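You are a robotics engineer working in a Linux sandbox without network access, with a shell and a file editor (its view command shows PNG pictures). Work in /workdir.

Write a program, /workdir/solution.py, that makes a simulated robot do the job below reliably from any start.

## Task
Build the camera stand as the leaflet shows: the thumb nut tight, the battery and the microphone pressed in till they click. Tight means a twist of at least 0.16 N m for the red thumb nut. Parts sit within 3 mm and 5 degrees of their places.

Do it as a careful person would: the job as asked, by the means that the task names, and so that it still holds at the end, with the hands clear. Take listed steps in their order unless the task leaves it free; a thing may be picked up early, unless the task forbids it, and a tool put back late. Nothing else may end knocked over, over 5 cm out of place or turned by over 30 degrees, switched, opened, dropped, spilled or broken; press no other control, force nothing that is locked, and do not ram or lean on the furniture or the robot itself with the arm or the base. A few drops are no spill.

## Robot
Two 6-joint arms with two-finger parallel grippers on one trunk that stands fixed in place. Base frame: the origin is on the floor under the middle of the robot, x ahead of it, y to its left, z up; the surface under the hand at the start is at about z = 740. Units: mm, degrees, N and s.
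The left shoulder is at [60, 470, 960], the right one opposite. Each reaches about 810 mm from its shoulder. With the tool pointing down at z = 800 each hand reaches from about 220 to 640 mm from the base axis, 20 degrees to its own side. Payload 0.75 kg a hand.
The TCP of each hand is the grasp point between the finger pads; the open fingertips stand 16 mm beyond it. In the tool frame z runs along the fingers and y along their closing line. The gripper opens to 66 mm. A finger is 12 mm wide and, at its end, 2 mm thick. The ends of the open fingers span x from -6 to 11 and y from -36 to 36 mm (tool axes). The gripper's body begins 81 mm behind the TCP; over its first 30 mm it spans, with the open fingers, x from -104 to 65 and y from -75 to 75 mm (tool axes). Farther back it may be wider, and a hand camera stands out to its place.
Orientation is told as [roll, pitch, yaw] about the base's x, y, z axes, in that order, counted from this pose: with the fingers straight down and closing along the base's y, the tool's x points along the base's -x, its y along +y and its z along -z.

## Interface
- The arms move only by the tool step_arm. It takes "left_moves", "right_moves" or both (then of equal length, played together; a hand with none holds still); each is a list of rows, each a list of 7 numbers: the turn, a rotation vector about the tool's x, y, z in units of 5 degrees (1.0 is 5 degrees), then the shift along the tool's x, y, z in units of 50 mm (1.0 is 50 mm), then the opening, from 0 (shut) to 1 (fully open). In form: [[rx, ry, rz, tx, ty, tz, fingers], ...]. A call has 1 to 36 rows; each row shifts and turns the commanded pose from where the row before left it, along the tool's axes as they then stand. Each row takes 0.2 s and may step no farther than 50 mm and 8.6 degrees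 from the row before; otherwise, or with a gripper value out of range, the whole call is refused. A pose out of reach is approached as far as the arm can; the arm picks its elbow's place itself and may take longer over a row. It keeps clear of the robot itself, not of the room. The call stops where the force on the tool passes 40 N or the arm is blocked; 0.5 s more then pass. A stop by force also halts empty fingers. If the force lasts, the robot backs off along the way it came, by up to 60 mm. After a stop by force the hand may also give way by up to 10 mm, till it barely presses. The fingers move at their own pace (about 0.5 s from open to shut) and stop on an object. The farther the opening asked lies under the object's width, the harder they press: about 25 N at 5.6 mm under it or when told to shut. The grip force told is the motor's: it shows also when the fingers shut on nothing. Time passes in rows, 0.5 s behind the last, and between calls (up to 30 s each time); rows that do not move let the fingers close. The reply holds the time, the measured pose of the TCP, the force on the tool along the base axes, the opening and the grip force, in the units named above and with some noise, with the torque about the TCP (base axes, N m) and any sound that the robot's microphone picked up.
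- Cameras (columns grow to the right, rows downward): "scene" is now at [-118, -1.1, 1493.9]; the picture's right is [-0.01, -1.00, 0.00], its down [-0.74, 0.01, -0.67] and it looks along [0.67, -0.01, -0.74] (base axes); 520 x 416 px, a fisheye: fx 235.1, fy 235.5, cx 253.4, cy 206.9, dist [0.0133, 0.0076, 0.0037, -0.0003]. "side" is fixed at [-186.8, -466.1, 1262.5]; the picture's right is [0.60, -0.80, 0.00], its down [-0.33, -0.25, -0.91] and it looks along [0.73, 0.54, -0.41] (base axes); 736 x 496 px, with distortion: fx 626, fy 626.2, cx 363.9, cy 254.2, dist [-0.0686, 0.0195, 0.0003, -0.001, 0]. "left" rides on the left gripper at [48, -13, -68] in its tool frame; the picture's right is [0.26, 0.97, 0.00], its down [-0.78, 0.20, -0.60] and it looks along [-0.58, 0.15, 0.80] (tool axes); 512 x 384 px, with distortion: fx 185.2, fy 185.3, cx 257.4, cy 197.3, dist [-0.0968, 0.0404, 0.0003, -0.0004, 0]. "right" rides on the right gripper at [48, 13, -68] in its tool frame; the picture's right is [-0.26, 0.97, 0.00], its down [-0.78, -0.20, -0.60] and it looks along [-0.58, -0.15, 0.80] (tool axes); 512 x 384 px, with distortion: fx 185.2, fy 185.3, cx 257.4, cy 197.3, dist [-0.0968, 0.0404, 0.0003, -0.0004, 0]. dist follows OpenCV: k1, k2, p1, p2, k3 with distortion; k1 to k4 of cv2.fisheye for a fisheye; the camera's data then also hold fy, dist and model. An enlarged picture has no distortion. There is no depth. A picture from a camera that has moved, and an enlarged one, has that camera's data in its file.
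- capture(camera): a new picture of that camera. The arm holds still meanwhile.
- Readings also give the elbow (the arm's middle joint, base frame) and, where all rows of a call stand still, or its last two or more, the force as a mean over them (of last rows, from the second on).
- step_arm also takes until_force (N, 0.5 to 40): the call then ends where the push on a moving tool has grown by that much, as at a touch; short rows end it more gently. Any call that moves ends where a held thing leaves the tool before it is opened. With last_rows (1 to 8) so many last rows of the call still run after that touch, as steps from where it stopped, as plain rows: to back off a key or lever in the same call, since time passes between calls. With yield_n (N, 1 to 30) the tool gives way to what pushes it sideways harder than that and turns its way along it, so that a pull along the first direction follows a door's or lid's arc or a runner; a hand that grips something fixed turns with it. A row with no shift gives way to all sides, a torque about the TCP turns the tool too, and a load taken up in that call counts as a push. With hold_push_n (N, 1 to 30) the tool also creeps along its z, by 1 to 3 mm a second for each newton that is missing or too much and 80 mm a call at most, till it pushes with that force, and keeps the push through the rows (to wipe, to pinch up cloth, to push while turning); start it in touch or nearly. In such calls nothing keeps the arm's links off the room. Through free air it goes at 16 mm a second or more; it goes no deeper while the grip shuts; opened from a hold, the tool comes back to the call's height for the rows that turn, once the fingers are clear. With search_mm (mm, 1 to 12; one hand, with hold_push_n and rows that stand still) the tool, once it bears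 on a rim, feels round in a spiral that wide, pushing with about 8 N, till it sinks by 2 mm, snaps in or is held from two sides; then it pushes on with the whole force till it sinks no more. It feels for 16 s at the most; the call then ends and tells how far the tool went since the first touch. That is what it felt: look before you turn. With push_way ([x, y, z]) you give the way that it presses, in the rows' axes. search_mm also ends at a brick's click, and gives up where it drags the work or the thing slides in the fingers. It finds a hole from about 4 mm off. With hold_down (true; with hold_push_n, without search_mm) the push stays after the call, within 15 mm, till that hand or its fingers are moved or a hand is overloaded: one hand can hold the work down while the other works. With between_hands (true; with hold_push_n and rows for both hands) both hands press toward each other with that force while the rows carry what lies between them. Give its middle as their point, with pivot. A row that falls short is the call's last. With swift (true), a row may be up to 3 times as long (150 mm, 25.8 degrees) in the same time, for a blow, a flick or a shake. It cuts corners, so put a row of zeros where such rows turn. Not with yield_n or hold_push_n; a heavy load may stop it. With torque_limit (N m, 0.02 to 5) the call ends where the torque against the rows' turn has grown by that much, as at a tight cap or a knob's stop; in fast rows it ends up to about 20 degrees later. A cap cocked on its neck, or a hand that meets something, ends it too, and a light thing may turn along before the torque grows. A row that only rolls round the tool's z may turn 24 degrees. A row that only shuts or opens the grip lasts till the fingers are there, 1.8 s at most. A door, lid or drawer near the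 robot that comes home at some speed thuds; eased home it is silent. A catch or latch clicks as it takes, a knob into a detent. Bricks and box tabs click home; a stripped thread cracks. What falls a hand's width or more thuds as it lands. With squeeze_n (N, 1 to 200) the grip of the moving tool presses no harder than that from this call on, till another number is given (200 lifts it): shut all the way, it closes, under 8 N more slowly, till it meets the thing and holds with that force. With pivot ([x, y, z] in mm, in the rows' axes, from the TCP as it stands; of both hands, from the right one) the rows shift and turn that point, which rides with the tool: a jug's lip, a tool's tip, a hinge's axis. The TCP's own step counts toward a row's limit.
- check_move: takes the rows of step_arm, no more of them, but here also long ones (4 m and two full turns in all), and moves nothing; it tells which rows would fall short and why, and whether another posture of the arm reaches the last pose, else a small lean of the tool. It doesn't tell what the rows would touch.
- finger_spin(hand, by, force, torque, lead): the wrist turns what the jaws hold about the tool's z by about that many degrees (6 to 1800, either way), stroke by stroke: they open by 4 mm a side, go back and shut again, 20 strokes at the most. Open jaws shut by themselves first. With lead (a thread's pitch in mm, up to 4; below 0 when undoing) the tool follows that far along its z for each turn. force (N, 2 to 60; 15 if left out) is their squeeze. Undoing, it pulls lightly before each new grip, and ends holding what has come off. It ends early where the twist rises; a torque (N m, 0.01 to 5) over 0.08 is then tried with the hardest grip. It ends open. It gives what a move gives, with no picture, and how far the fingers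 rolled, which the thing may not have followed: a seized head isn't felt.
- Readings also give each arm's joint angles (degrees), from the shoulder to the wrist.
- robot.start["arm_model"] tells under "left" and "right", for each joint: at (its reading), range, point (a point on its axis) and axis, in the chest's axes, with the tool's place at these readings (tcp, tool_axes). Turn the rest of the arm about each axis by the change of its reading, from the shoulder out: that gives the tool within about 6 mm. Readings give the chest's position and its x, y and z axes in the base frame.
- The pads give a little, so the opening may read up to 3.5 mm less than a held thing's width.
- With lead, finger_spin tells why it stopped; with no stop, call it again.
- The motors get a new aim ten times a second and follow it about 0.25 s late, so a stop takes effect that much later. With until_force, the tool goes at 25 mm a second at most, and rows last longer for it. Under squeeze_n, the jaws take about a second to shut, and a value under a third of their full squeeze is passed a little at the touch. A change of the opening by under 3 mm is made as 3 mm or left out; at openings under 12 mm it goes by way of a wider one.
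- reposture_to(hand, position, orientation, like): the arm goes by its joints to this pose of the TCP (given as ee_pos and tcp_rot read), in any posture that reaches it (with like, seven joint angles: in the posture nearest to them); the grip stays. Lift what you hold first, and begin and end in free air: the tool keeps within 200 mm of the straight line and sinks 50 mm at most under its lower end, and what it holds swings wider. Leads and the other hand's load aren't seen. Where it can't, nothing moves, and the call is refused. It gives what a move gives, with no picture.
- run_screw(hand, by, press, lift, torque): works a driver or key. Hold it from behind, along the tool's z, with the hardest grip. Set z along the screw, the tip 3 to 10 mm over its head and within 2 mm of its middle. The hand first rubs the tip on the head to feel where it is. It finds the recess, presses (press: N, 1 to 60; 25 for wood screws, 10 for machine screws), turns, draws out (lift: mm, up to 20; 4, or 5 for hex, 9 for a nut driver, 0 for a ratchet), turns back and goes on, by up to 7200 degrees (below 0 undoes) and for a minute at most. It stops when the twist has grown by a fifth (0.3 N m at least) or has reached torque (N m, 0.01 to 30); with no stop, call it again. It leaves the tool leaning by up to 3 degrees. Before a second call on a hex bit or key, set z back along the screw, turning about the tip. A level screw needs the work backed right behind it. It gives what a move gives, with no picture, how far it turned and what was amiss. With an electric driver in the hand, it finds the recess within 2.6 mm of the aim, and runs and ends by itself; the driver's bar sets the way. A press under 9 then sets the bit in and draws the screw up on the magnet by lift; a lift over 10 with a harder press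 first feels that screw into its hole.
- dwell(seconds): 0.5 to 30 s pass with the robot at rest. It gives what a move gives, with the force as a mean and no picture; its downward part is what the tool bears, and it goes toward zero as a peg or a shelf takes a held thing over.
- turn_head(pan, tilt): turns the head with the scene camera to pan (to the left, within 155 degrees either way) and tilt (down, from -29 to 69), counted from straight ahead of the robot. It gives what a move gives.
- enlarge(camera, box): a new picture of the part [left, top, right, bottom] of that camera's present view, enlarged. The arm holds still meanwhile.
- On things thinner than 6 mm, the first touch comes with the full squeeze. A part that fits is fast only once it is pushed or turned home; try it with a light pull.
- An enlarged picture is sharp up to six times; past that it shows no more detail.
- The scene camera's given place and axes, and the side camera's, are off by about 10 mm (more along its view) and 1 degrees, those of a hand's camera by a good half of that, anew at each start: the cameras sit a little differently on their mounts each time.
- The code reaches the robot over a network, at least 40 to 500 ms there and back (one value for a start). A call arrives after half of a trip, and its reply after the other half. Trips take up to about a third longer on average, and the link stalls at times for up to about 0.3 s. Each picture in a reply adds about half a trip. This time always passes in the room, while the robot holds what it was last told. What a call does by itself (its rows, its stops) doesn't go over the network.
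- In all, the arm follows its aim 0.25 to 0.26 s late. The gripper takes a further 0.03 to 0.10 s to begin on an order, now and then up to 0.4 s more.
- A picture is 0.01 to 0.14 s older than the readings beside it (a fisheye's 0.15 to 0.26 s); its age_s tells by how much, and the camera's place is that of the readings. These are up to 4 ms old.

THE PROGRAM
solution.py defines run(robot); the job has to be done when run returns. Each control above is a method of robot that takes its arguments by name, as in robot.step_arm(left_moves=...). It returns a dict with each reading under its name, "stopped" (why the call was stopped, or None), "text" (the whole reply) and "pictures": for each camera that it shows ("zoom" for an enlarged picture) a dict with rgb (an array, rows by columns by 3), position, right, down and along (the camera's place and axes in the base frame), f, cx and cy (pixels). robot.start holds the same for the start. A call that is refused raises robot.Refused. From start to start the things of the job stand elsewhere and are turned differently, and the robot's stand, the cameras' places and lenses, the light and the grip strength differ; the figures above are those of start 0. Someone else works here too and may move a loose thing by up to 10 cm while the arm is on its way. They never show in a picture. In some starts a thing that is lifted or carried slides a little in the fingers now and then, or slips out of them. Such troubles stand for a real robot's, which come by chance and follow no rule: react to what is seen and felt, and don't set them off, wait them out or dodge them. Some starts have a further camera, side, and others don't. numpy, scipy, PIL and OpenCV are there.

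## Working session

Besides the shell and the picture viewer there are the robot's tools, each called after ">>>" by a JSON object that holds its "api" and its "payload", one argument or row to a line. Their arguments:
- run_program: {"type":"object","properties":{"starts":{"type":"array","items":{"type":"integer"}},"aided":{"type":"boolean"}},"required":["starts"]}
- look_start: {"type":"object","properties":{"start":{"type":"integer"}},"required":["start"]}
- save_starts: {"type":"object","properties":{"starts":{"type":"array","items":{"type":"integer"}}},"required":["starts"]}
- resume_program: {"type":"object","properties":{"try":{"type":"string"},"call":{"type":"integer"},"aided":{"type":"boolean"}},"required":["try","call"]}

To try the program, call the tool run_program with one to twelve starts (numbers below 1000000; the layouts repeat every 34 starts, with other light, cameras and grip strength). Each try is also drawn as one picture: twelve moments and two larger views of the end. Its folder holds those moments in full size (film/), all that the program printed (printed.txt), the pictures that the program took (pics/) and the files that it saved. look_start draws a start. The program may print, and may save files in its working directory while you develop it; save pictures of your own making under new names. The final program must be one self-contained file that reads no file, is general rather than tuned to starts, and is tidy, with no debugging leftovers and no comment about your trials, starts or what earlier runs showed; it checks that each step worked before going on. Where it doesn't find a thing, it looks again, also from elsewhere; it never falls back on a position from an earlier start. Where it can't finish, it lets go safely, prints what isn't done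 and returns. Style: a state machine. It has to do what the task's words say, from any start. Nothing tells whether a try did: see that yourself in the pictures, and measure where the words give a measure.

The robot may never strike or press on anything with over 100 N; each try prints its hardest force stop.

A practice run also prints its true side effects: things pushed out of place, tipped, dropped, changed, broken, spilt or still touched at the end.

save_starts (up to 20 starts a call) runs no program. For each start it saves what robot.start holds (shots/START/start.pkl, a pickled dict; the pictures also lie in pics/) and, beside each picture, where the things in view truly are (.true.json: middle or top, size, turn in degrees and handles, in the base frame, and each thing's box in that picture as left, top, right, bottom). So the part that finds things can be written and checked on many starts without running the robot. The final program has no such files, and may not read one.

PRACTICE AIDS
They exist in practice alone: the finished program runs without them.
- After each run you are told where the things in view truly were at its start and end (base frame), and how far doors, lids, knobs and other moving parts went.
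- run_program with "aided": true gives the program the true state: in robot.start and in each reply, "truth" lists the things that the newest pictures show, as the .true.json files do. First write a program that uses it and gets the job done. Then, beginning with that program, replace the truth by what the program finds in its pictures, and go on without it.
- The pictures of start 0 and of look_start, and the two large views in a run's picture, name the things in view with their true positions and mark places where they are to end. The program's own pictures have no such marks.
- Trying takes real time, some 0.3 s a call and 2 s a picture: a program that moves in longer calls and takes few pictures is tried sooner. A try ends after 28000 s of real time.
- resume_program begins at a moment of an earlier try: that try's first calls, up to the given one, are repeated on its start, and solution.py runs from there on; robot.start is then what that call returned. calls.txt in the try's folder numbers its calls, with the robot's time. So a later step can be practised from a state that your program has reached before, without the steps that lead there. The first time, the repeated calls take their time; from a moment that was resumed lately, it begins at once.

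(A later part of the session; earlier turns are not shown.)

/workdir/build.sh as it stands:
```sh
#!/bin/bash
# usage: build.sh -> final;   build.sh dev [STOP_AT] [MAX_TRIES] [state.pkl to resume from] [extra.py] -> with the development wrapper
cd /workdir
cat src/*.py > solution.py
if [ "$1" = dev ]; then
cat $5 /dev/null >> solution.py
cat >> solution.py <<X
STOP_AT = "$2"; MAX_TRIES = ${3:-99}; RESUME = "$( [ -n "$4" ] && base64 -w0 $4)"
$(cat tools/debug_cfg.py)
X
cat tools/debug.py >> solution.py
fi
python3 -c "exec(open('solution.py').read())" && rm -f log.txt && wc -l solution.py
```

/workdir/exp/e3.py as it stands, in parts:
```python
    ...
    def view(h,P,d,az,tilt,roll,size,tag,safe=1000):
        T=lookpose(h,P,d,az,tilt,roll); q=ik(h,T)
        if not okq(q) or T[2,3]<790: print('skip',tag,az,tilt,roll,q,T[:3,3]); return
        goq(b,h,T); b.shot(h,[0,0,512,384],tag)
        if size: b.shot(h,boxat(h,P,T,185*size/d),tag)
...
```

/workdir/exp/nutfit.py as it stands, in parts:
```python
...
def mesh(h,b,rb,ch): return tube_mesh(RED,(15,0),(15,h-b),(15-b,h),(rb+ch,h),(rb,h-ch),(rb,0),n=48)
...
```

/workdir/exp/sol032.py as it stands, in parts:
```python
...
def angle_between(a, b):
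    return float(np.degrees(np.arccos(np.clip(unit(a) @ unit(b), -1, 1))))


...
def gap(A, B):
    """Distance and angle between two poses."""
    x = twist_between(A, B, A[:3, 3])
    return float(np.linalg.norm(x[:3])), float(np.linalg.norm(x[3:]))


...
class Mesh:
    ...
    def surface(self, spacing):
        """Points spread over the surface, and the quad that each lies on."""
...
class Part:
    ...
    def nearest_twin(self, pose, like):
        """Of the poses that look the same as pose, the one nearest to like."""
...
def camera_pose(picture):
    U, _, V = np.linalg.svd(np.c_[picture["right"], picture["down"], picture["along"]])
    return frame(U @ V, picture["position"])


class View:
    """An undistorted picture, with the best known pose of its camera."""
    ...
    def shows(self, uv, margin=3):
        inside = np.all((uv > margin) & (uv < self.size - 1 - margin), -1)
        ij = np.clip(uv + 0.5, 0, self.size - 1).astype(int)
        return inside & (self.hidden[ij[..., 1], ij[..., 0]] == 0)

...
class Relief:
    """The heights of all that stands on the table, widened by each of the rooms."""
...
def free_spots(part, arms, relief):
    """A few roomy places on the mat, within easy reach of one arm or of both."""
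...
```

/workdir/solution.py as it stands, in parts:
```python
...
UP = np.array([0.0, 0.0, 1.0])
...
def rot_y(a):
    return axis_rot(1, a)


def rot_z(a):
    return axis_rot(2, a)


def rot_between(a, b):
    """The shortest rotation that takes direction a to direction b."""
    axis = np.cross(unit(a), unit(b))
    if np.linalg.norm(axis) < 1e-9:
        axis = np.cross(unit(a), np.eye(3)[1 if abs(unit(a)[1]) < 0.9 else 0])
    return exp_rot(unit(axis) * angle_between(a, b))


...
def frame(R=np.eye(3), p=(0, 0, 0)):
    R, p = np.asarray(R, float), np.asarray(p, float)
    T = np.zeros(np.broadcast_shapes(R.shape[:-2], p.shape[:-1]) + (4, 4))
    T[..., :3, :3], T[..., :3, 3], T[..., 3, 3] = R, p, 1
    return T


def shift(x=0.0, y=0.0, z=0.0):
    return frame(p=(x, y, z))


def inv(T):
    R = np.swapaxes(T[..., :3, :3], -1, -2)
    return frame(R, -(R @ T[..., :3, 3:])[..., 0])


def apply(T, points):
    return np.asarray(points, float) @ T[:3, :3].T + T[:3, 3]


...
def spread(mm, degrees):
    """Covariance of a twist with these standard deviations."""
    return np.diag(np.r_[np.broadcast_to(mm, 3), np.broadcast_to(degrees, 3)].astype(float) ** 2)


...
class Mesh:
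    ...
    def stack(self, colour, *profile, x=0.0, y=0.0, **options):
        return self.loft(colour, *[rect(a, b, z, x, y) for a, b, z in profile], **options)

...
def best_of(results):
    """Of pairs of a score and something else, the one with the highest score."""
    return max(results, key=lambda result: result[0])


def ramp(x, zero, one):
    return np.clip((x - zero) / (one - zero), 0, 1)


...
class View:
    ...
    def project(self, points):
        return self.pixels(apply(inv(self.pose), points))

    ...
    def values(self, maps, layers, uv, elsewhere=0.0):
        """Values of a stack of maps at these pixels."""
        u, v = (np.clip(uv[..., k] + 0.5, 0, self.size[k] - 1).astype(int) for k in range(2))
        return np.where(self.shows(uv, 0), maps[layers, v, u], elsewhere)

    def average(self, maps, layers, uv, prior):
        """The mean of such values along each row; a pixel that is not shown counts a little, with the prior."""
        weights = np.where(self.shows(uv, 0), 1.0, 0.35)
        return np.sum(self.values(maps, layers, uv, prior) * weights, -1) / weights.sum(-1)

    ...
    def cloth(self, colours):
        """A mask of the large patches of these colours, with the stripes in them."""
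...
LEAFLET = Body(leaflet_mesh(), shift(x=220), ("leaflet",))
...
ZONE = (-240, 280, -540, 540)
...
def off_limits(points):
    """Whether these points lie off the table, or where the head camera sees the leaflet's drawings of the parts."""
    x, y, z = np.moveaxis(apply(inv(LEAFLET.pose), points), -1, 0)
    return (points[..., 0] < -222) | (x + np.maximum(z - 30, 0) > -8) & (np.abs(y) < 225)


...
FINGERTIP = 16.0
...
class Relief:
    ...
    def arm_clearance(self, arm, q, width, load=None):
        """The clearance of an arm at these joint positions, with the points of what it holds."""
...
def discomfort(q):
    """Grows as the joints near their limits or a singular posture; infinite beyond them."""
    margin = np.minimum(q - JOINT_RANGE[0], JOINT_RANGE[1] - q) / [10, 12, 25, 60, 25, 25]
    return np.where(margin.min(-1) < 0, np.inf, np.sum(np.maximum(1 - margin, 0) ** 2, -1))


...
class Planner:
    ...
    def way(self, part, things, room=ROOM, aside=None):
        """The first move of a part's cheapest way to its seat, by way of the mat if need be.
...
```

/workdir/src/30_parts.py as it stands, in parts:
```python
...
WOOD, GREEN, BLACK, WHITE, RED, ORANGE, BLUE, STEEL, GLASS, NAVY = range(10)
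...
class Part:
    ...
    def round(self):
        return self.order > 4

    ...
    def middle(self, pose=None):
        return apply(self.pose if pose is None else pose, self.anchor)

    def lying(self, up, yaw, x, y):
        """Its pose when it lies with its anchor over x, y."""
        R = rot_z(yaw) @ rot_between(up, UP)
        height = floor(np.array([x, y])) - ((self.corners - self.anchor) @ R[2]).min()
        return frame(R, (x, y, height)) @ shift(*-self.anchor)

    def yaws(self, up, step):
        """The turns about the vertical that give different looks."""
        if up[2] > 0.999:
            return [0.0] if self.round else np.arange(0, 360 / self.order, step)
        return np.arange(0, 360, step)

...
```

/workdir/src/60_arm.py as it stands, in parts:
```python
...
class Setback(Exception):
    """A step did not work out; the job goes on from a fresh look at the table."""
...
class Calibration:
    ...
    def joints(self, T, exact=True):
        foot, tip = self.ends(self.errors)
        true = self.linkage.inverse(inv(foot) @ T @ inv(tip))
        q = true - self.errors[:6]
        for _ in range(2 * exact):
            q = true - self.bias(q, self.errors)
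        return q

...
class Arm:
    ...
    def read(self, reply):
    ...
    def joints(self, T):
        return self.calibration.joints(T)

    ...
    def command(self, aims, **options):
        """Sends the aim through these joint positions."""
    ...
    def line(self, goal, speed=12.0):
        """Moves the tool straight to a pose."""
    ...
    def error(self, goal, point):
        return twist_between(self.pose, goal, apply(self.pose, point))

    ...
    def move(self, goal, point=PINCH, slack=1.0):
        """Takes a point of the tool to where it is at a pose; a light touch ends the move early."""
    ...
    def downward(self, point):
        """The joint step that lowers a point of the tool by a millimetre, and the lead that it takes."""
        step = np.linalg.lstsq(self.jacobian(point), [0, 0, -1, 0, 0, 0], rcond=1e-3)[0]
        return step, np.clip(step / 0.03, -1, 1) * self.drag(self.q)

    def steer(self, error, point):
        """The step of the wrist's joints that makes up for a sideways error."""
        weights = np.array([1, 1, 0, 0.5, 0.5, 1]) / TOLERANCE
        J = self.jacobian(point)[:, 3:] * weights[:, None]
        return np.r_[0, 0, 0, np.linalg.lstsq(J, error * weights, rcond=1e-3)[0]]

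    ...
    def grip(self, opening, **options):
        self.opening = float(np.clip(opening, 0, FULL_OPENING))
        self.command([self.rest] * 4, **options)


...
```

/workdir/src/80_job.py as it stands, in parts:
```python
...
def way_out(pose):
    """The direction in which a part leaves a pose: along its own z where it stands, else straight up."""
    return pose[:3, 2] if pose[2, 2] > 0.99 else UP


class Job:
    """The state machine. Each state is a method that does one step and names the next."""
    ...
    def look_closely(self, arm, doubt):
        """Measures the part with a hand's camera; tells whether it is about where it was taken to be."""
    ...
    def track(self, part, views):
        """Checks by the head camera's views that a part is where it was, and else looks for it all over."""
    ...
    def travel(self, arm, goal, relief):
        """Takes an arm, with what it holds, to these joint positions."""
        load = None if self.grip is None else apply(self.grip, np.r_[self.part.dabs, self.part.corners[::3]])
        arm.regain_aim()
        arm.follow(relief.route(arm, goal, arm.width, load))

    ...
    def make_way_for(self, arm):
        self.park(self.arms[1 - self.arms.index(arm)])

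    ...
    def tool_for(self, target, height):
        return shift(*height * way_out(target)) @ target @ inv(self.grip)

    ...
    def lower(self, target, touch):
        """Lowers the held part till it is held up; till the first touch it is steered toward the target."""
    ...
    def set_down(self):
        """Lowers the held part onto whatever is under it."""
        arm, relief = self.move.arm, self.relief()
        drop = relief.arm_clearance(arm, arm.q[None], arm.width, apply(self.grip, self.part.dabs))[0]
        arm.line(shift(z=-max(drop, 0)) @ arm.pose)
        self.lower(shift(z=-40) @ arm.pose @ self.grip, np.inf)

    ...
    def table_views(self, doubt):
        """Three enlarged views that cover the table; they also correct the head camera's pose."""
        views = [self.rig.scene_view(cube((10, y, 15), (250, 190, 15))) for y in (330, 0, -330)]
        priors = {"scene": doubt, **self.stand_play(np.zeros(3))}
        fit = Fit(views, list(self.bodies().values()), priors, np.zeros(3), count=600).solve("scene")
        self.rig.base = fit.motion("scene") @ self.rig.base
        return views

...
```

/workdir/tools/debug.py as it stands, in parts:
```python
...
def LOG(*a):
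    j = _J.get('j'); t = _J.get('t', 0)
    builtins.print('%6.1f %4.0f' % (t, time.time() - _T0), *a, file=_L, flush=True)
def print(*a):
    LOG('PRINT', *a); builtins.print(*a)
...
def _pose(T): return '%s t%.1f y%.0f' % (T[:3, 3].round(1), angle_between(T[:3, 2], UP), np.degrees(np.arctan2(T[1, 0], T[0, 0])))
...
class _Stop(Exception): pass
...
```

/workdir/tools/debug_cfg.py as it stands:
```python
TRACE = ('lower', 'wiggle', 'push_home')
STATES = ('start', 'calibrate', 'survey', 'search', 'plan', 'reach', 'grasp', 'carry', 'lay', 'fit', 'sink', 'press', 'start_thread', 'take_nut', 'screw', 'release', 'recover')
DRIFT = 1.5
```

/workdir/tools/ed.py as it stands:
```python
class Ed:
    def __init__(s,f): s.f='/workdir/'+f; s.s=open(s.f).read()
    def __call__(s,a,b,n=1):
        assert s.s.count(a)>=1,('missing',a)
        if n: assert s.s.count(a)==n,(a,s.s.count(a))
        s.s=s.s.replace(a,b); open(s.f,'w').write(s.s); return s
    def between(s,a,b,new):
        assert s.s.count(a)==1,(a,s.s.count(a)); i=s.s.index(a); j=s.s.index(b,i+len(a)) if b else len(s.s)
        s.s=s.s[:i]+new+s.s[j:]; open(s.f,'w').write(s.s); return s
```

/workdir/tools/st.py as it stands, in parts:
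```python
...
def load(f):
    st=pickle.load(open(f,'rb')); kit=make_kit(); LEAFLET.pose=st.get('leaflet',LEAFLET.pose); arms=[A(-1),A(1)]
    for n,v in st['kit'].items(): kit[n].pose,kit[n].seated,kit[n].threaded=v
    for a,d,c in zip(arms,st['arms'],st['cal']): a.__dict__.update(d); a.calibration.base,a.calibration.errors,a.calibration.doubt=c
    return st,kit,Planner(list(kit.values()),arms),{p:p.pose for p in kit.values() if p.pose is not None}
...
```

```bash
cd /workdir && for s in 115 13 23 8; do echo "--- $s"; grep -E "find (counterw|thumb)|weigh#[1-9]|move |width|PRINT|held" runs/033_start$s/log.txt | cut -c1-170; done
```

```text
--- 115
  84.9  106   find thumb nut 0.68 [-119.8 -200.7    9.1] t0.7 y-1
  84.9  138   find counterweight 0.46 [  45.6 -467.7    0.1] t0.2 y-1
  84.9  158   find counterweight 0.34 [  45.7 -467.7    0. ] t0.1 y1
  84.9  162   move counterweight right cost 4.7  w 38 RELAY [-110. -110.    9.] t0.0 y-75 tilts 0 0 [ 12.  40.  89.  -7.  51. -66.] [56. 49. 69. -7. 63. 52.]
 130.0  170   weigh#20 counterweight 0.00 [  45.6 -467.7    0.1] t0.2 y-1 moved 0.0 0.0
 130.0  171   weigh#22 counterweight 0.00 [  45.5 -466.     0. ] t0.0 y-2 moved 0.0 0.0
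 135.9  175   weigh#24 counterweight 0.00 [  45.6 -467.7    0.1] t0.2 y-1 moved 0.0 0.0
 135.9  176   weigh#26 counterweight 0.00 [  45.5 -467.9   -0. ] t0.0 y-1 moved 0.0 0.0
 147.3  183   width 37.0
 156.7  194   held: off [-7.8 -0.7 37.9 -0.3  0.2  0.2] target moved [0. 0. 0. 0. 0. 0.] grip [ 5.8 -0.7  1.6 -0.2 -0.  -0.4] w 37.0
--- 13
  97.6  109   find thumb nut 0.68 [-119.4 -200.2    9.4] t3.2 y0
  97.6  139   find counterweight 0.40 [  45.4 -467.3    0. ] t0.1 y-0
  97.6  158   find counterweight 0.38 [  45.3 -468.3    0.1] t0.3 y-1
  97.6  163   move counterweight right cost 4.7  w 38 RELAY [-110. -110.    9.] t0.0 y-45 tilts 0 0 [ 10.  39.  92.  -7.  50. -38.] [56. 48. 71. -6. 61. 52.]
 145.1  171   weigh#20 counterweight 0.00 [  45.3 -468.3    0.1] t0.3 y-1 moved 0.0 0.0
 145.1  171   weigh#22 counterweight 0.00 [  45.3 -468.3    0. ] t0.0 y-1 moved 0.0 0.0
 150.4  175   weigh#24 counterweight 0.00 [  45.3 -468.3    0.1] t0.3 y-1 moved 0.0 0.0
 150.4  176   weigh#26 counterweight 0.00 [  45.3 -468.3    0. ] t0.0 y-1 moved 0.0 0.0
 168.0  186   width 37.2
 176.5  197   held: off [-2.7 -0.5 33.8  0.1  0.1  0. ] target moved [0. 0. 0. 0. 0. 0.] grip [ 1.5  0.7  6.9 -0.3 -1.  -0.1] w 37.2
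--- 23
  94.6  106   find thumb nut 0.78 [ -29.  -425.6    0. ] t0.2 y0
  94.6  147   find counterweight 0.35 [  46.2 -463.3    0.1] t0.2 y1
  94.6  158   find counterweight 0.39 [ -78.2 -464.3    0.1] t0.3 y-1
  94.6  164   move counterweight right cost 4.6  w 38 RELAY [-120.  -20.    9.] t0.0 y165 tilts 15 15 [ 18.  34. 104. -20.  51. 136.] [57. 59. 51. -2. 55. -3.]
 153.6  173   weigh#20 counterweight 0.08 [ -66.6 -471.6    1. ] t18.3 y-2 moved 13.7 18.5
 153.6  174   weigh#22 counterweight 0.04 [ -75.9 -467.4    0. ] t0.0 y-1 moved 0.0 0.0
 160.2  179   weigh#24 counterweight 0.04 [ -77.2 -465.6   -0.3] t1.1 y-1 moved 1.7 1.4
 160.2  179   weigh#26 counterweight 0.00 [ -73.9 -469.4    0. ] t0.0 y-2 moved 0.0 0.0
 168.2  183   width 0.0
 168.2  183 PRINT Setback: the jaws do not hold the counterweight.
 182.7  196   find thumb nut 0.00 None
 182.7  203   find counterweight 0.36 [  46.7 -463.5    0. ] t0.1 y1
 182.7  211   find counterweight 0.42 [  43.4 -466.6    1.3] t4.5 y-1
 182.7  216   move counterweight right cost 4.6  w 38 RELAY [-120.  -70.    9.] t0.0 y-45 tilts 3 5 [  7.  47.  74.  -0.  59. 127.] [  56.   56.   57.   -7.   63. -138.]
 211.1  227   weigh#29 counterweight 0.00 [  43.4 -466.6    1.3] t4.5 y-1 moved 0.0 0.0
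 211.1  228   weigh#31 counterweight 0.00 [  44.4 -468.1   -0. ] t0.2 y-1 moved 0.0 0.0
 217.2  232   weigh#33 counterweight 0.00 [  43.4 -466.6    1.3] t4.5 y-1 moved 0.0 0.0
 217.2  233   weigh#35 counterweight 0.00 [  43.6 -469.3    0. ] t0.2 y-0 moved 0.0 0.0
 236.3  246   width 34.6
 254.0  265   held: off [-13.8  -6.   35.3  -1.   -0.2  -0.2] target moved [-0. -0.  0.  0.  0.  0.] grip [-11.9   0.   -5.3  -0.6  -0.7   0. ] w 34.6
--- 8
  87.0  104   find thumb nut 0.23 [  31.3 -473.5   14.3] t85.8 y-34
  87.0  113   find thumb nut 0.60 [  27.9 -471.     0.8] t6.0 y-0
  87.0  149   find counterweight 0.77 [-155.1 -247.     6.5] t21.0 y-0
  87.0  158   move thumb nut right cost 4.8  w 30 RELAY [-120. -110.    9.] t0.0 y15 tilts 1 5 [13. 39. 91. -1. 52. 31.] [59. 53. 62. -4. 63. 63.]
 139.2  166   weigh#20 thumb nut 0.04 [  30.2 -471.2    0.8] t8.3 y-1 moved 2.3 6.3
 139.2  167   weigh#22 thumb nut 0.04 [  31.6 -470.1   -0. ] t0.1 y-1 moved 0.0 0.0
 143.8  171   weigh#24 thumb nut 0.10 [  30.5 -469.1    0.9] t3.8 y-0 moved 3.2 3.5
 143.8  171   weigh#26 thumb nut 0.11 [  31.6 -468.9   -0. ] t0.0 y-0 moved 0.0 0.0
 153.4  178   width 28.6
 161.3  187   held: off [ 4.   0.3 33.2 -0.6 -4.5  0.3] target moved [0. 0. 0. 0. 0. 0.] grip [-3.9 -0.2  6.7  0.2 -4.8  0.1] w 28.6
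```

```bash
cd /workdir && cat > src/75_feel.py <<'X'
# ---------------------------------------------------------------- feeling for what is covered

SHUT_TIPS = np.array([3.5, 0.0, FINGERTIP])
TOUCHES = 90
# A touch sets out so far above the part's top and may go so far below it; it counts as a hit so near to it.
TOUCH_FROM, TOUCH_TO, TOUCH_HIT = 15.0, 9.0, 5.0


def covered_spots(views):
    """The places on the table that cloth hides in these views, as complex numbers."""
    spots = np.stack(np.meshgrid(np.arange(*ZONE[:2], 3.0), np.arange(-600, 600, 3.0), [12.0]), -1).reshape(-1, 3)
    covered = np.any([view.values(view.cloth([ORANGE, NAVY])[None], 0, view.project(spots)) for view in views], 0)
    return spots[covered & ~off_limits(spots)] @ [1, 1j, 0]


class Hunch:
    """Weighted guesses of where a covered part lies, narrowed down by touches from above.

    Places on the table and turns about the vertical are complex numbers."""
    HALF = 64

    def __init__(self, part, spots):
        self.part, self.up, self.rng = part, part.ups[0], np.random.default_rng(0)
        turns = np.exp(1j * np.radians(part.yaws(self.up, 10)))
        self.places, self.turns = (a.ravel() for a in np.meshgrid(spots, turns))
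        self.weights = np.full(len(self.places), 0.01)
        for x, y, _ in part.sightings:
            distance = np.abs(self.places - complex(x, y))
            self.weights += 10 * np.exp(-0.5 * (distance / 8) ** 2) + 0.2 * np.exp(-0.5 * (distance / 60) ** 2)
        points = (np.r_[part.skin, part.corners] - part.anchor) @ rot_between(self.up, UP).T
        self.height = np.ptp(points[:, 2])
        top = points[points[:, 2] > points[:, 2].max() - TOUCH_HIT, :2]
        face = cv2.fillConvexPoly(np.zeros((2 * self.HALF,) * 2, np.float32),
                                  cv2.convexHull(np.round(top + self.HALF).astype(np.int32)), 1)
        self.face = 0.03 + 0.94 * cv2.GaussianBlur(face, (0, 0), 2)

    def chances(self, tools, guesses=slice(None)):
        """For each pose of the tool and each guess, how likely the fingertips land on the part."""
        ends = (tools @ shift(*SHUT_TIPS) @ np.array([[-4, 4], [0, 0], [0, 0], [1, 1]])).swapaxes(1, 2) @ [1, 1j, 0, 0]
        local = (ends[..., None] - self.places[guesses]) / self.turns[guesses]
        column, row = (np.clip(a + self.HALF + 0.5, 0, 2 * self.HALF - 1).astype(int) for a in (local.real, local.imag))
        return self.face[row, column].max(1)

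    def next_touch(self, arms, relief):
        """The arm, and its tool's pose with the fingertips at the height of the part's top, that tell the most."""
        guesses = self.rng.choice(len(self.weights), 1500, p=self.weights / self.weights.sum())
        spots = self.places[guesses[:300]] + self.rng.normal(0, 0.6 * self.part.sprawl, (300, 2)) @ [1, 1j]
        spots, options = np.c_[spots.real, spots.imag, np.full(300, self.height)], []
        for arm in arms:
            x, y, _ = (spots - arm.shoulder).T
            R = rot_z(np.degrees(np.arctan2(y, x))) @ rot_y(180 - 40 * ramp(np.hypot(x, y), 500, 720))
            tools = frame(R, spots) @ shift(*-SHUT_TIPS)
            q = arm.joints(shift(z=-TOUCH_TO) @ tools)
            chance = self.chances(tools, guesses).mean(1)
            merit = (np.minimum(chance, 1 - chance) - 0.03) / (200 + np.linalg.norm(spots - arm.pose[:3, 3], axis=1))
            merit *= (discomfort(q) < 1.5) & (relief.arm_clearance(arm, q, 0) > 0)
            options.append((merit.max(), arm, tools[np.argmax(merit)]))
        merit, arm, tool = best_of(options)
        if merit <= 0:
            raise Setback(f"no hand can feel for the {self.part.name}")
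        return arm, tool

    def touched(self, tool):
        """Takes in where a touch has ended; gives the part's pose once there is little doubt of it, else None."""
        chances = self.chances(tool[None])[0]
        self.weights *= chances if abs(apply(tool, SHUT_TIPS)[2] - self.height) < TOUCH_HIT else 1 - chances
        self.weights /= self.weights.sum()
        best, order = np.argmax(self.weights), self.part.order if self.up[2] == 1 else 1
        turns = self.turns ** order
        near = (np.abs(self.places - self.places[best]) < 6.5) & (np.abs(np.angle(turns / turns[best], True)) < 25 * order)
        if self.weights[near].sum() < 0.9:
            return None
        place, turn = (np.average(a[near], weights=self.weights[near]) for a in (self.places, turns))
        return self.part.lying(self.up, np.angle(turn, True) / order, place.real, place.imag)


X
cat > /tmp/e.py <<'X'
exec(open('tools/ed.py').read())
e=Ed('src/30_parts.py')
e('''        self.pose, self.ink, self.threaded, self.seated = None, np.zeros(4), False, False
''','''        self.pose, self.ink, self.threaded, self.seated = None, np.zeros(4), False, False
        self.sightings, self.felt = [], False
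''')
e('''    def found_at(self, pose):
        """Notes that the part lies loose at a new pose."""
        self.pose, self.ink, self.threaded, self.seated = pose, np.zeros(4), False, False
''','''    def found_at(self, pose, felt=False):
        """Notes that the part has been seen, or felt, lying loose at a new pose."""
        self.pose, self.ink, self.threaded, self.seated = pose, np.zeros(4), False, False
        self.sightings, self.felt = self.sightings + [self.middle()], felt

    def left_its_place(self):
        self.pose, self.felt = None, False
''')
e=Ed('src/60_arm.py')
e('''    def ease(self):
''','''    def lower(self, goal, point, touch, way=UP):
        """Lowers a point of the tool till it is held up, or is below where it is at the goal; gives its height.

        Down to the height of the first touch it is steered toward the line that leads from the goal along way."""
        aim, height, lag = self.rest, -self.error(goal, point)[:3] @ way, 0.0
        while lag < 6 and height > -3:
            down, lead = self.downward(point)
            pace = 1.5 if abs(height - touch) < 5 else 2.5
            aim = aim + pace * down
            if height > touch + 0.7:
                aim += 0.6 * self.steer(self.error(shift(*height * way) @ goal, point), point)
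            self.command([aim + lead] * 2)
            height, before = -self.error(goal, point)[:3] @ way, height
            lag = max(0.0, lag + pace - 0.2 - (before - height))
        return height

    def ease(self):
''')
e=Ed('src/80_job.py')
e.between('''        """Lowers the held part till it is held up; till the first''','''    def set_down(self):''','''        """Lowers the held part toward a pose till it is held up; gives its height."""
        return self.move.arm.lower(self.tool_for(target, 0), self.grip[:3, 3], touch, way_out(target))

''')
e('''        self.part = self.move = self.grip = None
''','''        self.part = self.move = self.grip = None
        self.covered = np.zeros(0, complex)
''')
e('''                self.table_views(spread(4, 0.4))
''','''                views = self.table_views(spread(4, 0.4))
''')
e('''                for arm in self.arms:
                    arm.calibration.base = self.rig.base
''','''                self.covered = covered_spots(views)
                for arm in self.arms:
                    arm.calibration.base = self.rig.base
''')
e('''        """Measures the part with a hand's camera; tells whether it is about where it was taken to be."""''',
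  '''        """Measures the part with a hand's camera; tells whether it is seen about there, and whether it is hidden."""''')
e('''        return score > enough or hidden
''','''        return score > enough, hidden
''')
e('''            if not any(other.base is part and (other.seated or other.threaded) for other in self.parts):
                self.track(part, views)
''','''            carries = any(other.base is part and (other.seated or other.threaded) for other in self.parts)
            if not (carries or part.felt):
                self.track(part, views)
''')
e('''        del self.barred[part][:1]
        raise Setback(f"the {part.name} is not to be seen")
''','''        del self.barred[part][:1]
        if not (part.small and len(self.covered)):
            raise Setback(f"the {part.name} is not to be seen")
        return self.feel

    def feel(self):
        """Feels for a part where cloth may hide it, touch by touch, with the shut fingertips."""
        part, self.move = self.part, None
        hunch, relief = Hunch(part, self.covered), self.relief(part)
        for _ in range(TOUCHES):
            arm, tool = hunch.next_touch(self.arms, relief)
            above, arm.opening = shift(z=TOUCH_FROM) @ tool, 0.0
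            self.make_way_for(arm)
            self.travel(arm, arm.joints(above), relief)
            arm.lower(shift(z=3 - TOUCH_TO) @ tool, SHUT_TIPS, TOUCH_TO)
            pose = hunch.touched(arm.pose)
            arm.line(shift(z=TOUCH_FROM + TOUCH_TO) @ arm.pose)
            if pose is not None:
                part.found_at(pose, felt=True)
                return self.survey
        part.left_its_place()
        raise Setback(f"the {part.name} is neither to be seen nor to be felt")
''')
e('''            if not self.look_closely(arm, doubt):
                self.barred[part].append(part.middle())
                part.pose = None
''','''            seen, hidden = self.look_closely(arm, doubt)
            covered = np.any(np.abs(self.covered - complex(*part.middle()[:2])) < 3)
            if back and covered and part.small and not (seen or part.felt):
                return self.feel
            if not (seen or hidden):
                self.barred[part].append(part.middle())
                part.left_its_place()
''')
e('''        self.grip, self.move.origin, part.pose = inv(self.move.grasp), part.pose, None
        self.rig.clicked = False
''','''        self.grip, self.move.origin, self.rig.clicked = inv(self.move.grasp), part.pose, False
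        part.left_its_place()
''')
e=Ed('src/30_parts.py')
e('''    def found_at(''','''    @property
    def small(self):
        return self.radius < 50

    def found_at(''')
e=Ed('tools/debug_cfg.py')
e("'search', ","'search', 'feel', ")
e=Ed('tools/debug.py')
e("('plan', 'fit', 'screw', 'press', 'search',","('plan', 'fit', 'screw', 'press', 'search', 'feel',")
e("st = dict(leaflet=LEAFLET.pose, ","st = dict(covered=j.covered, sightings={n: p.sightings for n, p in j.kit.items()}, leaflet=LEAFLET.pose, ")
e("    LEAFLET.pose = st.get('leaflet'","    j.covered = st['covered']\n    for n, v in st['sightings'].items(): j.kit[n].sightings = v\n    LEAFLET.pose = st.get('leaflet'")
e("_tv = Job.table_views","""_tch = Hunch.touched
def touched(self, tool):
    r = _tch(self, tool); b = np.argmax(self.weights)
    LOG('    touch', apply(tool, SHUT_TIPS).round(1), 'best', np.round(self.places[b]), round(np.angle(self.turns[b], True)), '%.2f' % self.weights[abs(self.places - self.places[b]) < 6.5].sum(), '' if r is None else 'FOUND %s %s' % (self.part.middle(r), _pose(r)))
    return r
Hunch.touched = touched
_tv = Job.table_views""")
X
python3 /tmp/e.py; ./build.sh; awk 'length>120' solution.py; grep -n "def lower" -A4 src/80_job.py
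```

```text
2492 solution.py
        near = (np.abs(self.places - self.places[best]) < 6.5) & (np.abs(np.angle(turns / turns[best], True)) < 25 * order)
239:    def lower(self, target, touch):
240-        """Lowers the held part toward a pose till it is held up; gives its height."""
241-        return self.move.arm.lower(self.tool_for(target, 0), self.grip[:3, 3], touch, way_out(target))
242-
243-    def set_down(self):
```

```bash
cd /workdir && cat tools/st.py; ls runs/033_start23/s runs/033_start23/pics | head -40 | tr '\n' ' '; cat runs/033_start23/pics/010_zoom.json
```

```text
exec(open('/workdir/tools/dev.py').read())
class A(Arm):
    def __init__(s,side): s.side=side; s.linkage=Linkage(side); s.calibration=Calibration(s.linkage)
def load(f):
    st=pickle.load(open(f,'rb')); kit=make_kit(); LEAFLET.pose=st.get('leaflet',LEAFLET.pose); arms=[A(-1),A(1)]
    for n,v in st['kit'].items(): kit[n].pose,kit[n].seated,kit[n].threaded=v
    for a,d,c in zip(arms,st['arms'],st['cal']): a.__dict__.update(d); a.calibration.base,a.calibration.errors,a.calibration.doubt=c
    return st,kit,Planner(list(kit.values()),arms),{p:p.pose for p in kit.values() if p.pose is not None}
def desc(m):
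    if m is None or not np.isfinite(m.cost): return None
    a,b=m.part.pose@m.grasp,m.target@m.grasp
    return '%s %s c%.1f w%s %s t%.0f>%.0f %s %s'%(m.part.name,m.arm.name,m.cost,m.width,'final' if m.final else 'relay%s'%m.target[:3,3].round(),angle_between(a[:3,2],-UP),angle_between(b[:3,2],-UP),m.arm.joints(a).round(),'snug'*(m.room==SNUG))
runs/033_start23/pics: 000_left.json 000_left.png 000_right.json 000_right.png 000_scene.json 000_scene.png 000_side.json 000_side.png 008_scene.json 008_scene.png 009_zoom.json 009_zoom.png 010_zoom.json 010_zoom.png 011_zoom.json 011_zoom.png 012_zoom.json 012_zoom.png 013_zoom.json 013_zoom.png 016_zoom.json 016_zoom.png 017_zoom.json 017_zoom.png 020_zoom.json 020_zoom.png 021_zoom.json 021_zoom.png 024_zoom.json 024_zoom.png 025_zoom.json 025_zoom.png 032_zoom.json 032_zoom.png 033_zoom.json 033_zoom.png 036_zoom.json 036_zoom.png 037_zoom.json {"position": [-115.0, -0.1, 1498.3], "right": [-0.0006, -1.0, 0.0], "down": [-0.7072, 0.0005, -0.707], "along": [0.707, -0.0005, -0.7072], "f": 947.2, "cx": 689.0, "cy": 140.5, "age_s": 0.199}
```

```bash
cd /workdir && cat > exp/tfeel.py <<'X'
exec(open('/workdir/tools/st.py').read())
run='runs/033_start23'
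st,kit,pl,things=load(sorted(glob.glob(run+'/s/*plan*'))[0])
views=[]
for n in (10,11,12):
    p=json.load(open(f'{run}/pics/{n:03d}_zoom.json')); p['rgb']=cv2.imread(f'{run}/pics/{n:03d}_zoom.png')[...,::-1]
    views.append(View(p,st['base']@camera_pose(p)))
cov=covered_spots(views); print(len(cov))
ims=[]
for v in (views[0],views[2]):
    im=v.rgb.copy(); uv=v.project(np.c_[cov.real,cov.imag,np.full(len(cov),12)]); uv=uv[v.shows(uv)].astype(int); im[uv[:,1],uv[:,0]]=(255,0,255); ims.append(im[...,::-1])
cv2.imwrite('/tmp/a.png',np.hstack(ims))
rng=np.random.default_rng(1)
for name,sight in (('thumb nut',8),('thumb nut',70),('thumb nut',None),('counterweight',8),('counterweight',None),('battery',60),('camera',60),('microphone',60)):
    part=kit[name]; res=[]; t0=time.time()
    for k in range(6):
        c=cov[rng.integers(len(cov))]
        while abs(c.imag)<440: c=cov[rng.integers(len(cov))]
        true=part.lying(part.ups[0],rng.uniform(0,360),c.real,c.imag); pts=apply(true,np.r_[part.mesh.surface(1.0)[0]])
        a=rng.uniform(0,6.28); part.sightings=[] if sight is None else [np.array([c.real+sight*np.cos(a),c.imag+sight*np.sin(a),10])]
        h=Hunch(part,cov); relief=Relief({}); pose=None
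        try:
          for n in range(TOUCHES):
            arm,tool=h.next_touch(pl.arms,relief); arm.q=arm.joints(tool)
            tool=shift(*rng.normal(0,1.5,2),0)@tool
            l=apply(inv(tool),pts); hit=(l[:,0]>-1.4)&(l[:,0]<8.5)&(np.abs(l[:,1])<1.6)
            z=max(pts[hit,2].max() if hit.any() else 0,h.height-10)
            pose=h.touched(shift(z=z-h.height+rng.normal(0,1.5))@tool)
            if pose is not None: break
        except Setback as e: print(e,c)
        res.append((n+1,None if pose is None else (round(float(np.linalg.norm(part.middle(pose)-part.middle(true))),1),round(angle_between(pose[:3,2],true[:3,2]) if name=='microphone' else gap(part.nearest_twin(pose,true),true)[1]))))
    print(name,sight,res,'%.0fs'%(time.time()-t0))
X
python3 exp/tfeel.py
```

```text
5298
thumb nut 8 [(6, (0.5, 0)), (11, (2.6, 0)), (6, (5.8, 0)), (9, (3.0, 0)), (8, (2.5, 0)), (8, (1.2, 0))] 5s
thumb nut 70 [(29, (1.4, 0)), (32, (0.8, 0)), (20, (4.3, 0)), (14, (0.7, 0)), (25, (3.2, 0)), (16, (3.8, 0))] 9s
thumb nut None [(35, (3.3, 0)), (48, (3.7, 0)), (27, (1.8, 0)), (16, (6.6, 0)), (31, (1.3, 0)), (48, (2.4, 0))] 13s
counterweight 8 [(9, (2.4, 0)), (8, (1.8, 0)), (9, (1.8, 0)), (7, (1.4, 0)), (7, (1.8, 0)), (8, (1.5, 0))] 3s
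counterweight None [(11, (1.3, 0)), (52, (1.8, 0)), (30, (0.9, 0)), (27, (4.6, 0)), (24, (0.7, 0)), (28, (1.4, 0))] 10s
battery 60 [(14, (1.1, 1)), (21, (1.5, 2)), (18, (2.1, 4)), (20, (6.0, 3)), (30, (0.4, 1)), (24, (2.2, 2))] 10s
camera 60 [(21, (0.3, 0)), (32, (2.4, 5)), (18, (3.3, 4)), (22, (2.8, 8)), (28, (2.5, 0)), (24, (0.9, 1))] 10s
microphone 60 [(37, (0.6, 2)), (27, (2.7, 11)), (45, (2.4, 7)), (56, (0.8, 2)), (43, (1.0, 9)), (32, (2.4, 1))] 20s
```

View /tmp/a.png

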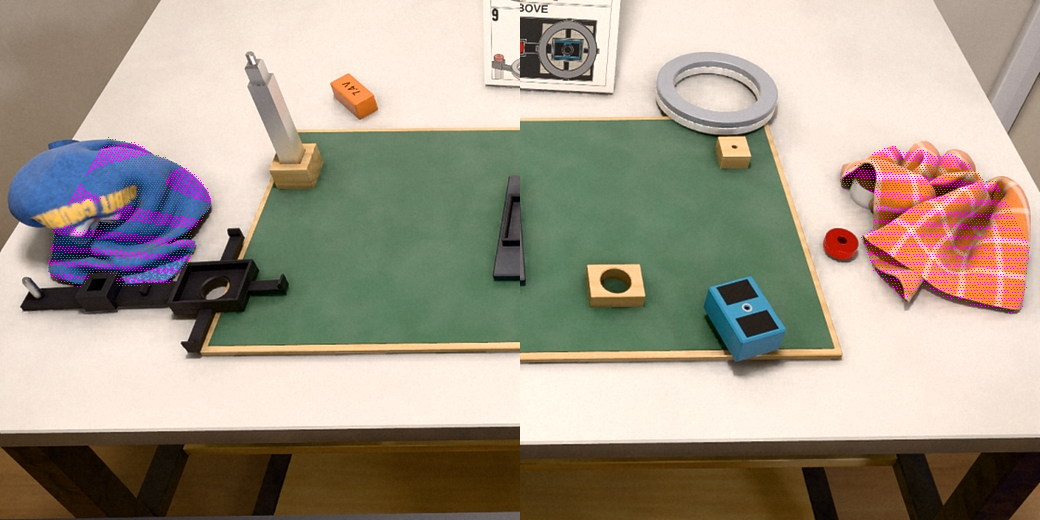

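```bash
cd /workdir && cat > /tmp/e.py <<'X'
exec(open('tools/ed.py').read())
e=Ed('src/75_feel.py')
e.between('''    """The places on the table that cloth hides''','''class Hunch''','''    """The places on the table, as complex numbers, at which cloth hides most of a small part from these views."""
    spots = np.stack(np.meshgrid(np.arange(*ZONE[:2], 3.0), np.arange(-600, 600, 3.0), [12.0]), -1)[:, :, 0]
    covered = np.any([view.values(view.cloth([ORANGE, NAVY])[None], 0, view.project(spots)) for view in views], 0)
    covered = cv2.dilate(covered.astype(np.uint8), cv2.getStructuringElement(cv2.MORPH_ELLIPSE, (9, 9))) > 0
    return spots[covered & ~off_limits(spots)] @ [1, 1j, 0]


''')
e('''        near = (np.abs(self.places - self.places[best]) < 6.5) & (np.abs(np.angle(turns / turns[best], True)) < 25 * order)
''','''        off = np.angle(turns / turns[best], True) / order
        near = (np.abs(self.places - self.places[best]) < 6.5) & (np.abs(off) < 25)
''')
X
python3 /tmp/e.py
cat > exp/cloth.py <<'X'

HIDE = [('thumb nut', (0, -520)), ('counterweight', (30, -540)), ('microphone', (-10, -530)), ('battery', (10, 520)), ('camera', (0, -540))]
_S = dict(k=-1, hidden=False)
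def _aside(self, part, spots):
    self.part = part; things = self.things()
    self.move = self.planner.way(part, things, aside=spots or free_spots(part, self.arms, Relief(things)))
    if not np.isfinite(self.move.cost): raise _Stop()
    self.make_way_for(self.move.arm)
    return self.reach
def _plan(self):
    if _S['k'] < 0:
        part = min((p for p in self.parts[1:] if p.pose is not None and p.small), key=lambda p: p.middle()[1])
        if part.middle()[1] < -425: return _aside(self, part, None)
        _S['k'] = 0
    if _S['k'] >= len(HIDE): raise _Stop()
    part = self.part = self.kit[HIDE[_S['k']][0]]
    _S['n'] = _S.get('n', 0) + 1
    if _S['n'] > 6: raise _Stop()
    if part.pose is None or _S['hidden'] and not part.felt and _S['n'] == 1: return self.feel
    return _aside(self, part, None if _S['hidden'] else [np.array(HIDE[_S['k']][1], float)])
Job.plan = _plan
_lay = Job.lay
def _lay2(self):
    r = _lay(self); _S['n'] = 0
    if _S['k'] >= 0:
        if _S['hidden']: _S['k'] += 1
        else:
            LOG('HIDDEN', self.part.name, self.part.middle(), _pose(self.part.pose)); self.part.sightings = [self.part.middle() + (40, 60 * np.sign(-self.part.middle()[1]), 0)]
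            self.part.pose = None; self.searches[self.part] += 1
        _S['hidden'] = not _S['hidden']
    return r
Job.lay = _lay2
X
./build.sh dev none 9 "" exp/cloth.py
```

```text
2717 solution.py
```

>>> {"api": "run_program", "payload": {
  "starts": [115,23,8,18]
}}

```text
start 115: the program ran to its end; ended at 9454 s after 7467 calls; force stops 0; side effects: none; picture: runs/034_start115/film.png
truly, at the start (base frame, mm): square column middle [548.0, 422.0, 836.0], turned -90.0 degrees; black arm middle [387.0, 316.0, 767.0], turned 178.0 degrees; steel counterweight middle [512.0, -412.0, 752.0], turned -118.0 degrees; ring light middle [498.0, -177.0, 758.0], turned 74.0 degrees; blue camera middle [346.0, 47.0, 770.0], turned 29.0 degrees; orange battery middle [463.0, 434.0, 762.0], turned -136.0 degrees; red thumb nut middle [353.0, -140.0, 756.0], turned 86.0 degrees; microphone middle [671.0, -341.0, 752.0], turned 164.0 degrees; steel foot middle [468.0, 63.0, 771.0], turned -90.0 degrees; project board middle [473.0, 60.0, 759.0], turned -90.0 degrees
truly, at the end (base frame, mm): square column middle [548.0, 422.0, 836.0], turned -90.0 degrees; black arm middle [387.0, 316.0, 767.0], turned 178.0 degrees; steel counterweight middle [364.0, -48.0, 761.0], turned -117.0 degrees; ring light middle [498.0, -177.0, 758.0], turned 74.0 degrees; blue camera middle [346.0, 47.0, 770.0], turned 29.0 degrees; orange battery middle [463.0, 434.0, 762.0], turned -136.0 degrees; red thumb nut middle [335.0, -507.0, 747.0], turned 81.0 degrees; microphone middle [671.0, -341.0, 752.0], turned 164.0 degrees
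Setback: the thumb nut is neither to be seen nor to be felt.
Setback: the thumb nut is neither to be seen nor to be felt.
Setback: the thumb nut is neither to be seen nor to be felt.
Setback: the thumb nut is neither to be seen nor to be felt.
Setback: the thumb nut is neither to be seen nor to be felt.
Setback: the thumb nut is neither to be seen nor to be felt.
seated ['foot'] tries [0, 0, 0, 0, 0, 0, 0, 0, 0] real 5570

start 23: the program ran to its end; ended at 882 s after 526 calls; force stops 0; side effects: none; picture: runs/034_start23/film.png
truly, at the start (base frame, mm): square column middle [598.0, 422.0, 836.0], turned -90.0 degrees; black arm middle [440.0, 520.0, 764.0], turned -89.0 degrees; steel counterweight middle [563.0, -415.0, 752.0], turned 23.0 degrees; ring light middle [703.0, -286.0, 755.0], turned 9.0 degrees; blue camera middle [392.0, -247.0, 770.0], turned 17.0 degrees; orange battery middle [723.0, 392.0, 753.0], turned -45.0 degrees; red thumb nut middle [495.0, -366.0, 747.0], turned 5.0 degrees; microphone middle [639.0, 15.0, 761.0], turned -64.0 degrees; steel foot middle [518.0, 63.0, 771.0], turned -90.0 degrees; project board middle [523.0, 60.0, 759.0], turned -90.0 degrees
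truly, at the end (base frame, mm): square column middle [598.0, 422.0, 836.0], turned -90.0 degrees; black arm middle [440.0, 521.0, 764.0], turned -89.0 degrees; steel counterweight middle [405.0, 44.0, 761.0], turned -8.0 degrees; ring light middle [703.0, -286.0, 755.0], turned 9.0 degrees; blue camera middle [392.0, -247.0, 770.0], turned 17.0 degrees; orange battery middle [723.0, 392.0, 753.0], turned -45.0 degrees; red thumb nut middle [403.0, -50.0, 756.0], turned 35.0 degrees; microphone middle [636.0, 13.0, 761.0], turned -153.0 degrees
seated ['foot'] tries [0, 0, 0, 0, 0, 0, 0, 0, 0] real 674

start 8: the program ran to its end; ended at 3041 s after 2271 calls; force stops 0; side effects: none; picture: runs/034_start8/film.png
truly, at the start (base frame, mm): square column middle [548.0, 472.0, 836.0], turned -90.0 degrees; black arm middle [471.0, 345.0, 767.0], turned 0.0 degrees; steel counterweight middle [313.0, -136.0, 758.0], turned -45.0 degrees; ring light middle [535.0, -115.0, 758.0], turned -90.0 degrees; blue camera middle [348.0, 105.0, 770.0], turned -134.0 degrees; orange battery middle [360.0, 481.0, 762.0], turned 69.0 degrees; red thumb nut middle [504.0, -362.0, 747.0], turned -24.0 degrees; microphone middle [368.0, -250.0, 761.0], turned -108.0 degrees; steel foot middle [468.0, 113.0, 771.0], turned -90.0 degrees; project board middle [473.0, 110.0, 759.0], turned -90.0 degrees; leaflet middle [802.0, 124.0, 873.0], turned -96.0 degrees
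truly, at the end (base frame, mm): square column middle [548.0, 472.0, 836.0], turned -90.0 degrees; black arm middle [472.0, 345.0, 767.0], turned 0.0 degrees; steel counterweight middle [313.0, -136.0, 758.0], turned -45.0 degrees; ring light middle [535.0, -115.0, 758.0], turned -90.0 degrees; blue camera middle [348.0, 105.0, 770.0], turned -134.0 degrees; orange battery middle [360.0, 481.0, 762.0], turned 69.0 degrees; red thumb nut middle [355.0, 2.0, 756.0], turned 23.0 degrees; microphone middle [365.0, -249.0, 761.0], turned 164.0 degrees
Setback: the thumb nut is neither to be seen nor to be felt.
Setback: the jaws do not hold the thumb nut.
seated ['foot'] tries [0, 0, 0, 0, 1, 0, 0, 0, 0] real 1880

start 18: the program ran to its end; ended at 3656 s after 2605 calls; force stops 0; side effects: none; picture: runs/034_start18/film.png
truly, at the start (base frame, mm): square column middle [598.0, 372.0, 836.0], turned -90.0 degrees; black arm middle [476.0, 259.0, 767.0], turned 180.0 degrees; steel counterweight middle [724.0, -323.0, 752.0], turned 86.0 degrees; ring light middle [575.0, -224.0, 758.0], turned -166.0 degrees; blue camera middle [346.0, -77.0, 761.0], turned 170.0 degrees; orange battery middle [405.0, 144.0, 762.0], turned 140.0 degrees; red thumb nut middle [350.0, -239.0, 747.0], turned 10.0 degrees; microphone middle [539.0, -424.0, 752.0], turned -95.0 degrees; steel foot middle [518.0, 13.0, 771.0], turned -90.0 degrees; project board middle [523.0, 10.0, 759.0], turned -90.0 degrees
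truly, at the end (base frame, mm): square column middle [598.0, 372.0, 836.0], turned -90.0 degrees; black arm middle [476.0, 259.0, 767.0], turned 180.0 degrees; steel counterweight middle [724.0, -323.0, 752.0], turned 86.0 degrees; ring light middle [575.0, -224.0, 758.0], turned -166.0 degrees; blue camera middle [346.0, -77.0, 761.0], turned 170.0 degrees; orange battery middle [405.0, 144.0, 762.0], turned 140.0 degrees; red thumb nut middle [404.0, 12.0, 756.0], turned -50.0 degrees; microphone middle [539.0, -424.0, 752.0], turned -95.0 degrees
Setback: the thumb nut is neither to be seen nor to be felt.
Setback: the thumb nut is neither to be seen nor to be felt.
seated ['foot'] tries [0, 0, 0, 0, 0, 0, 0, 0, 0] real 2196
```

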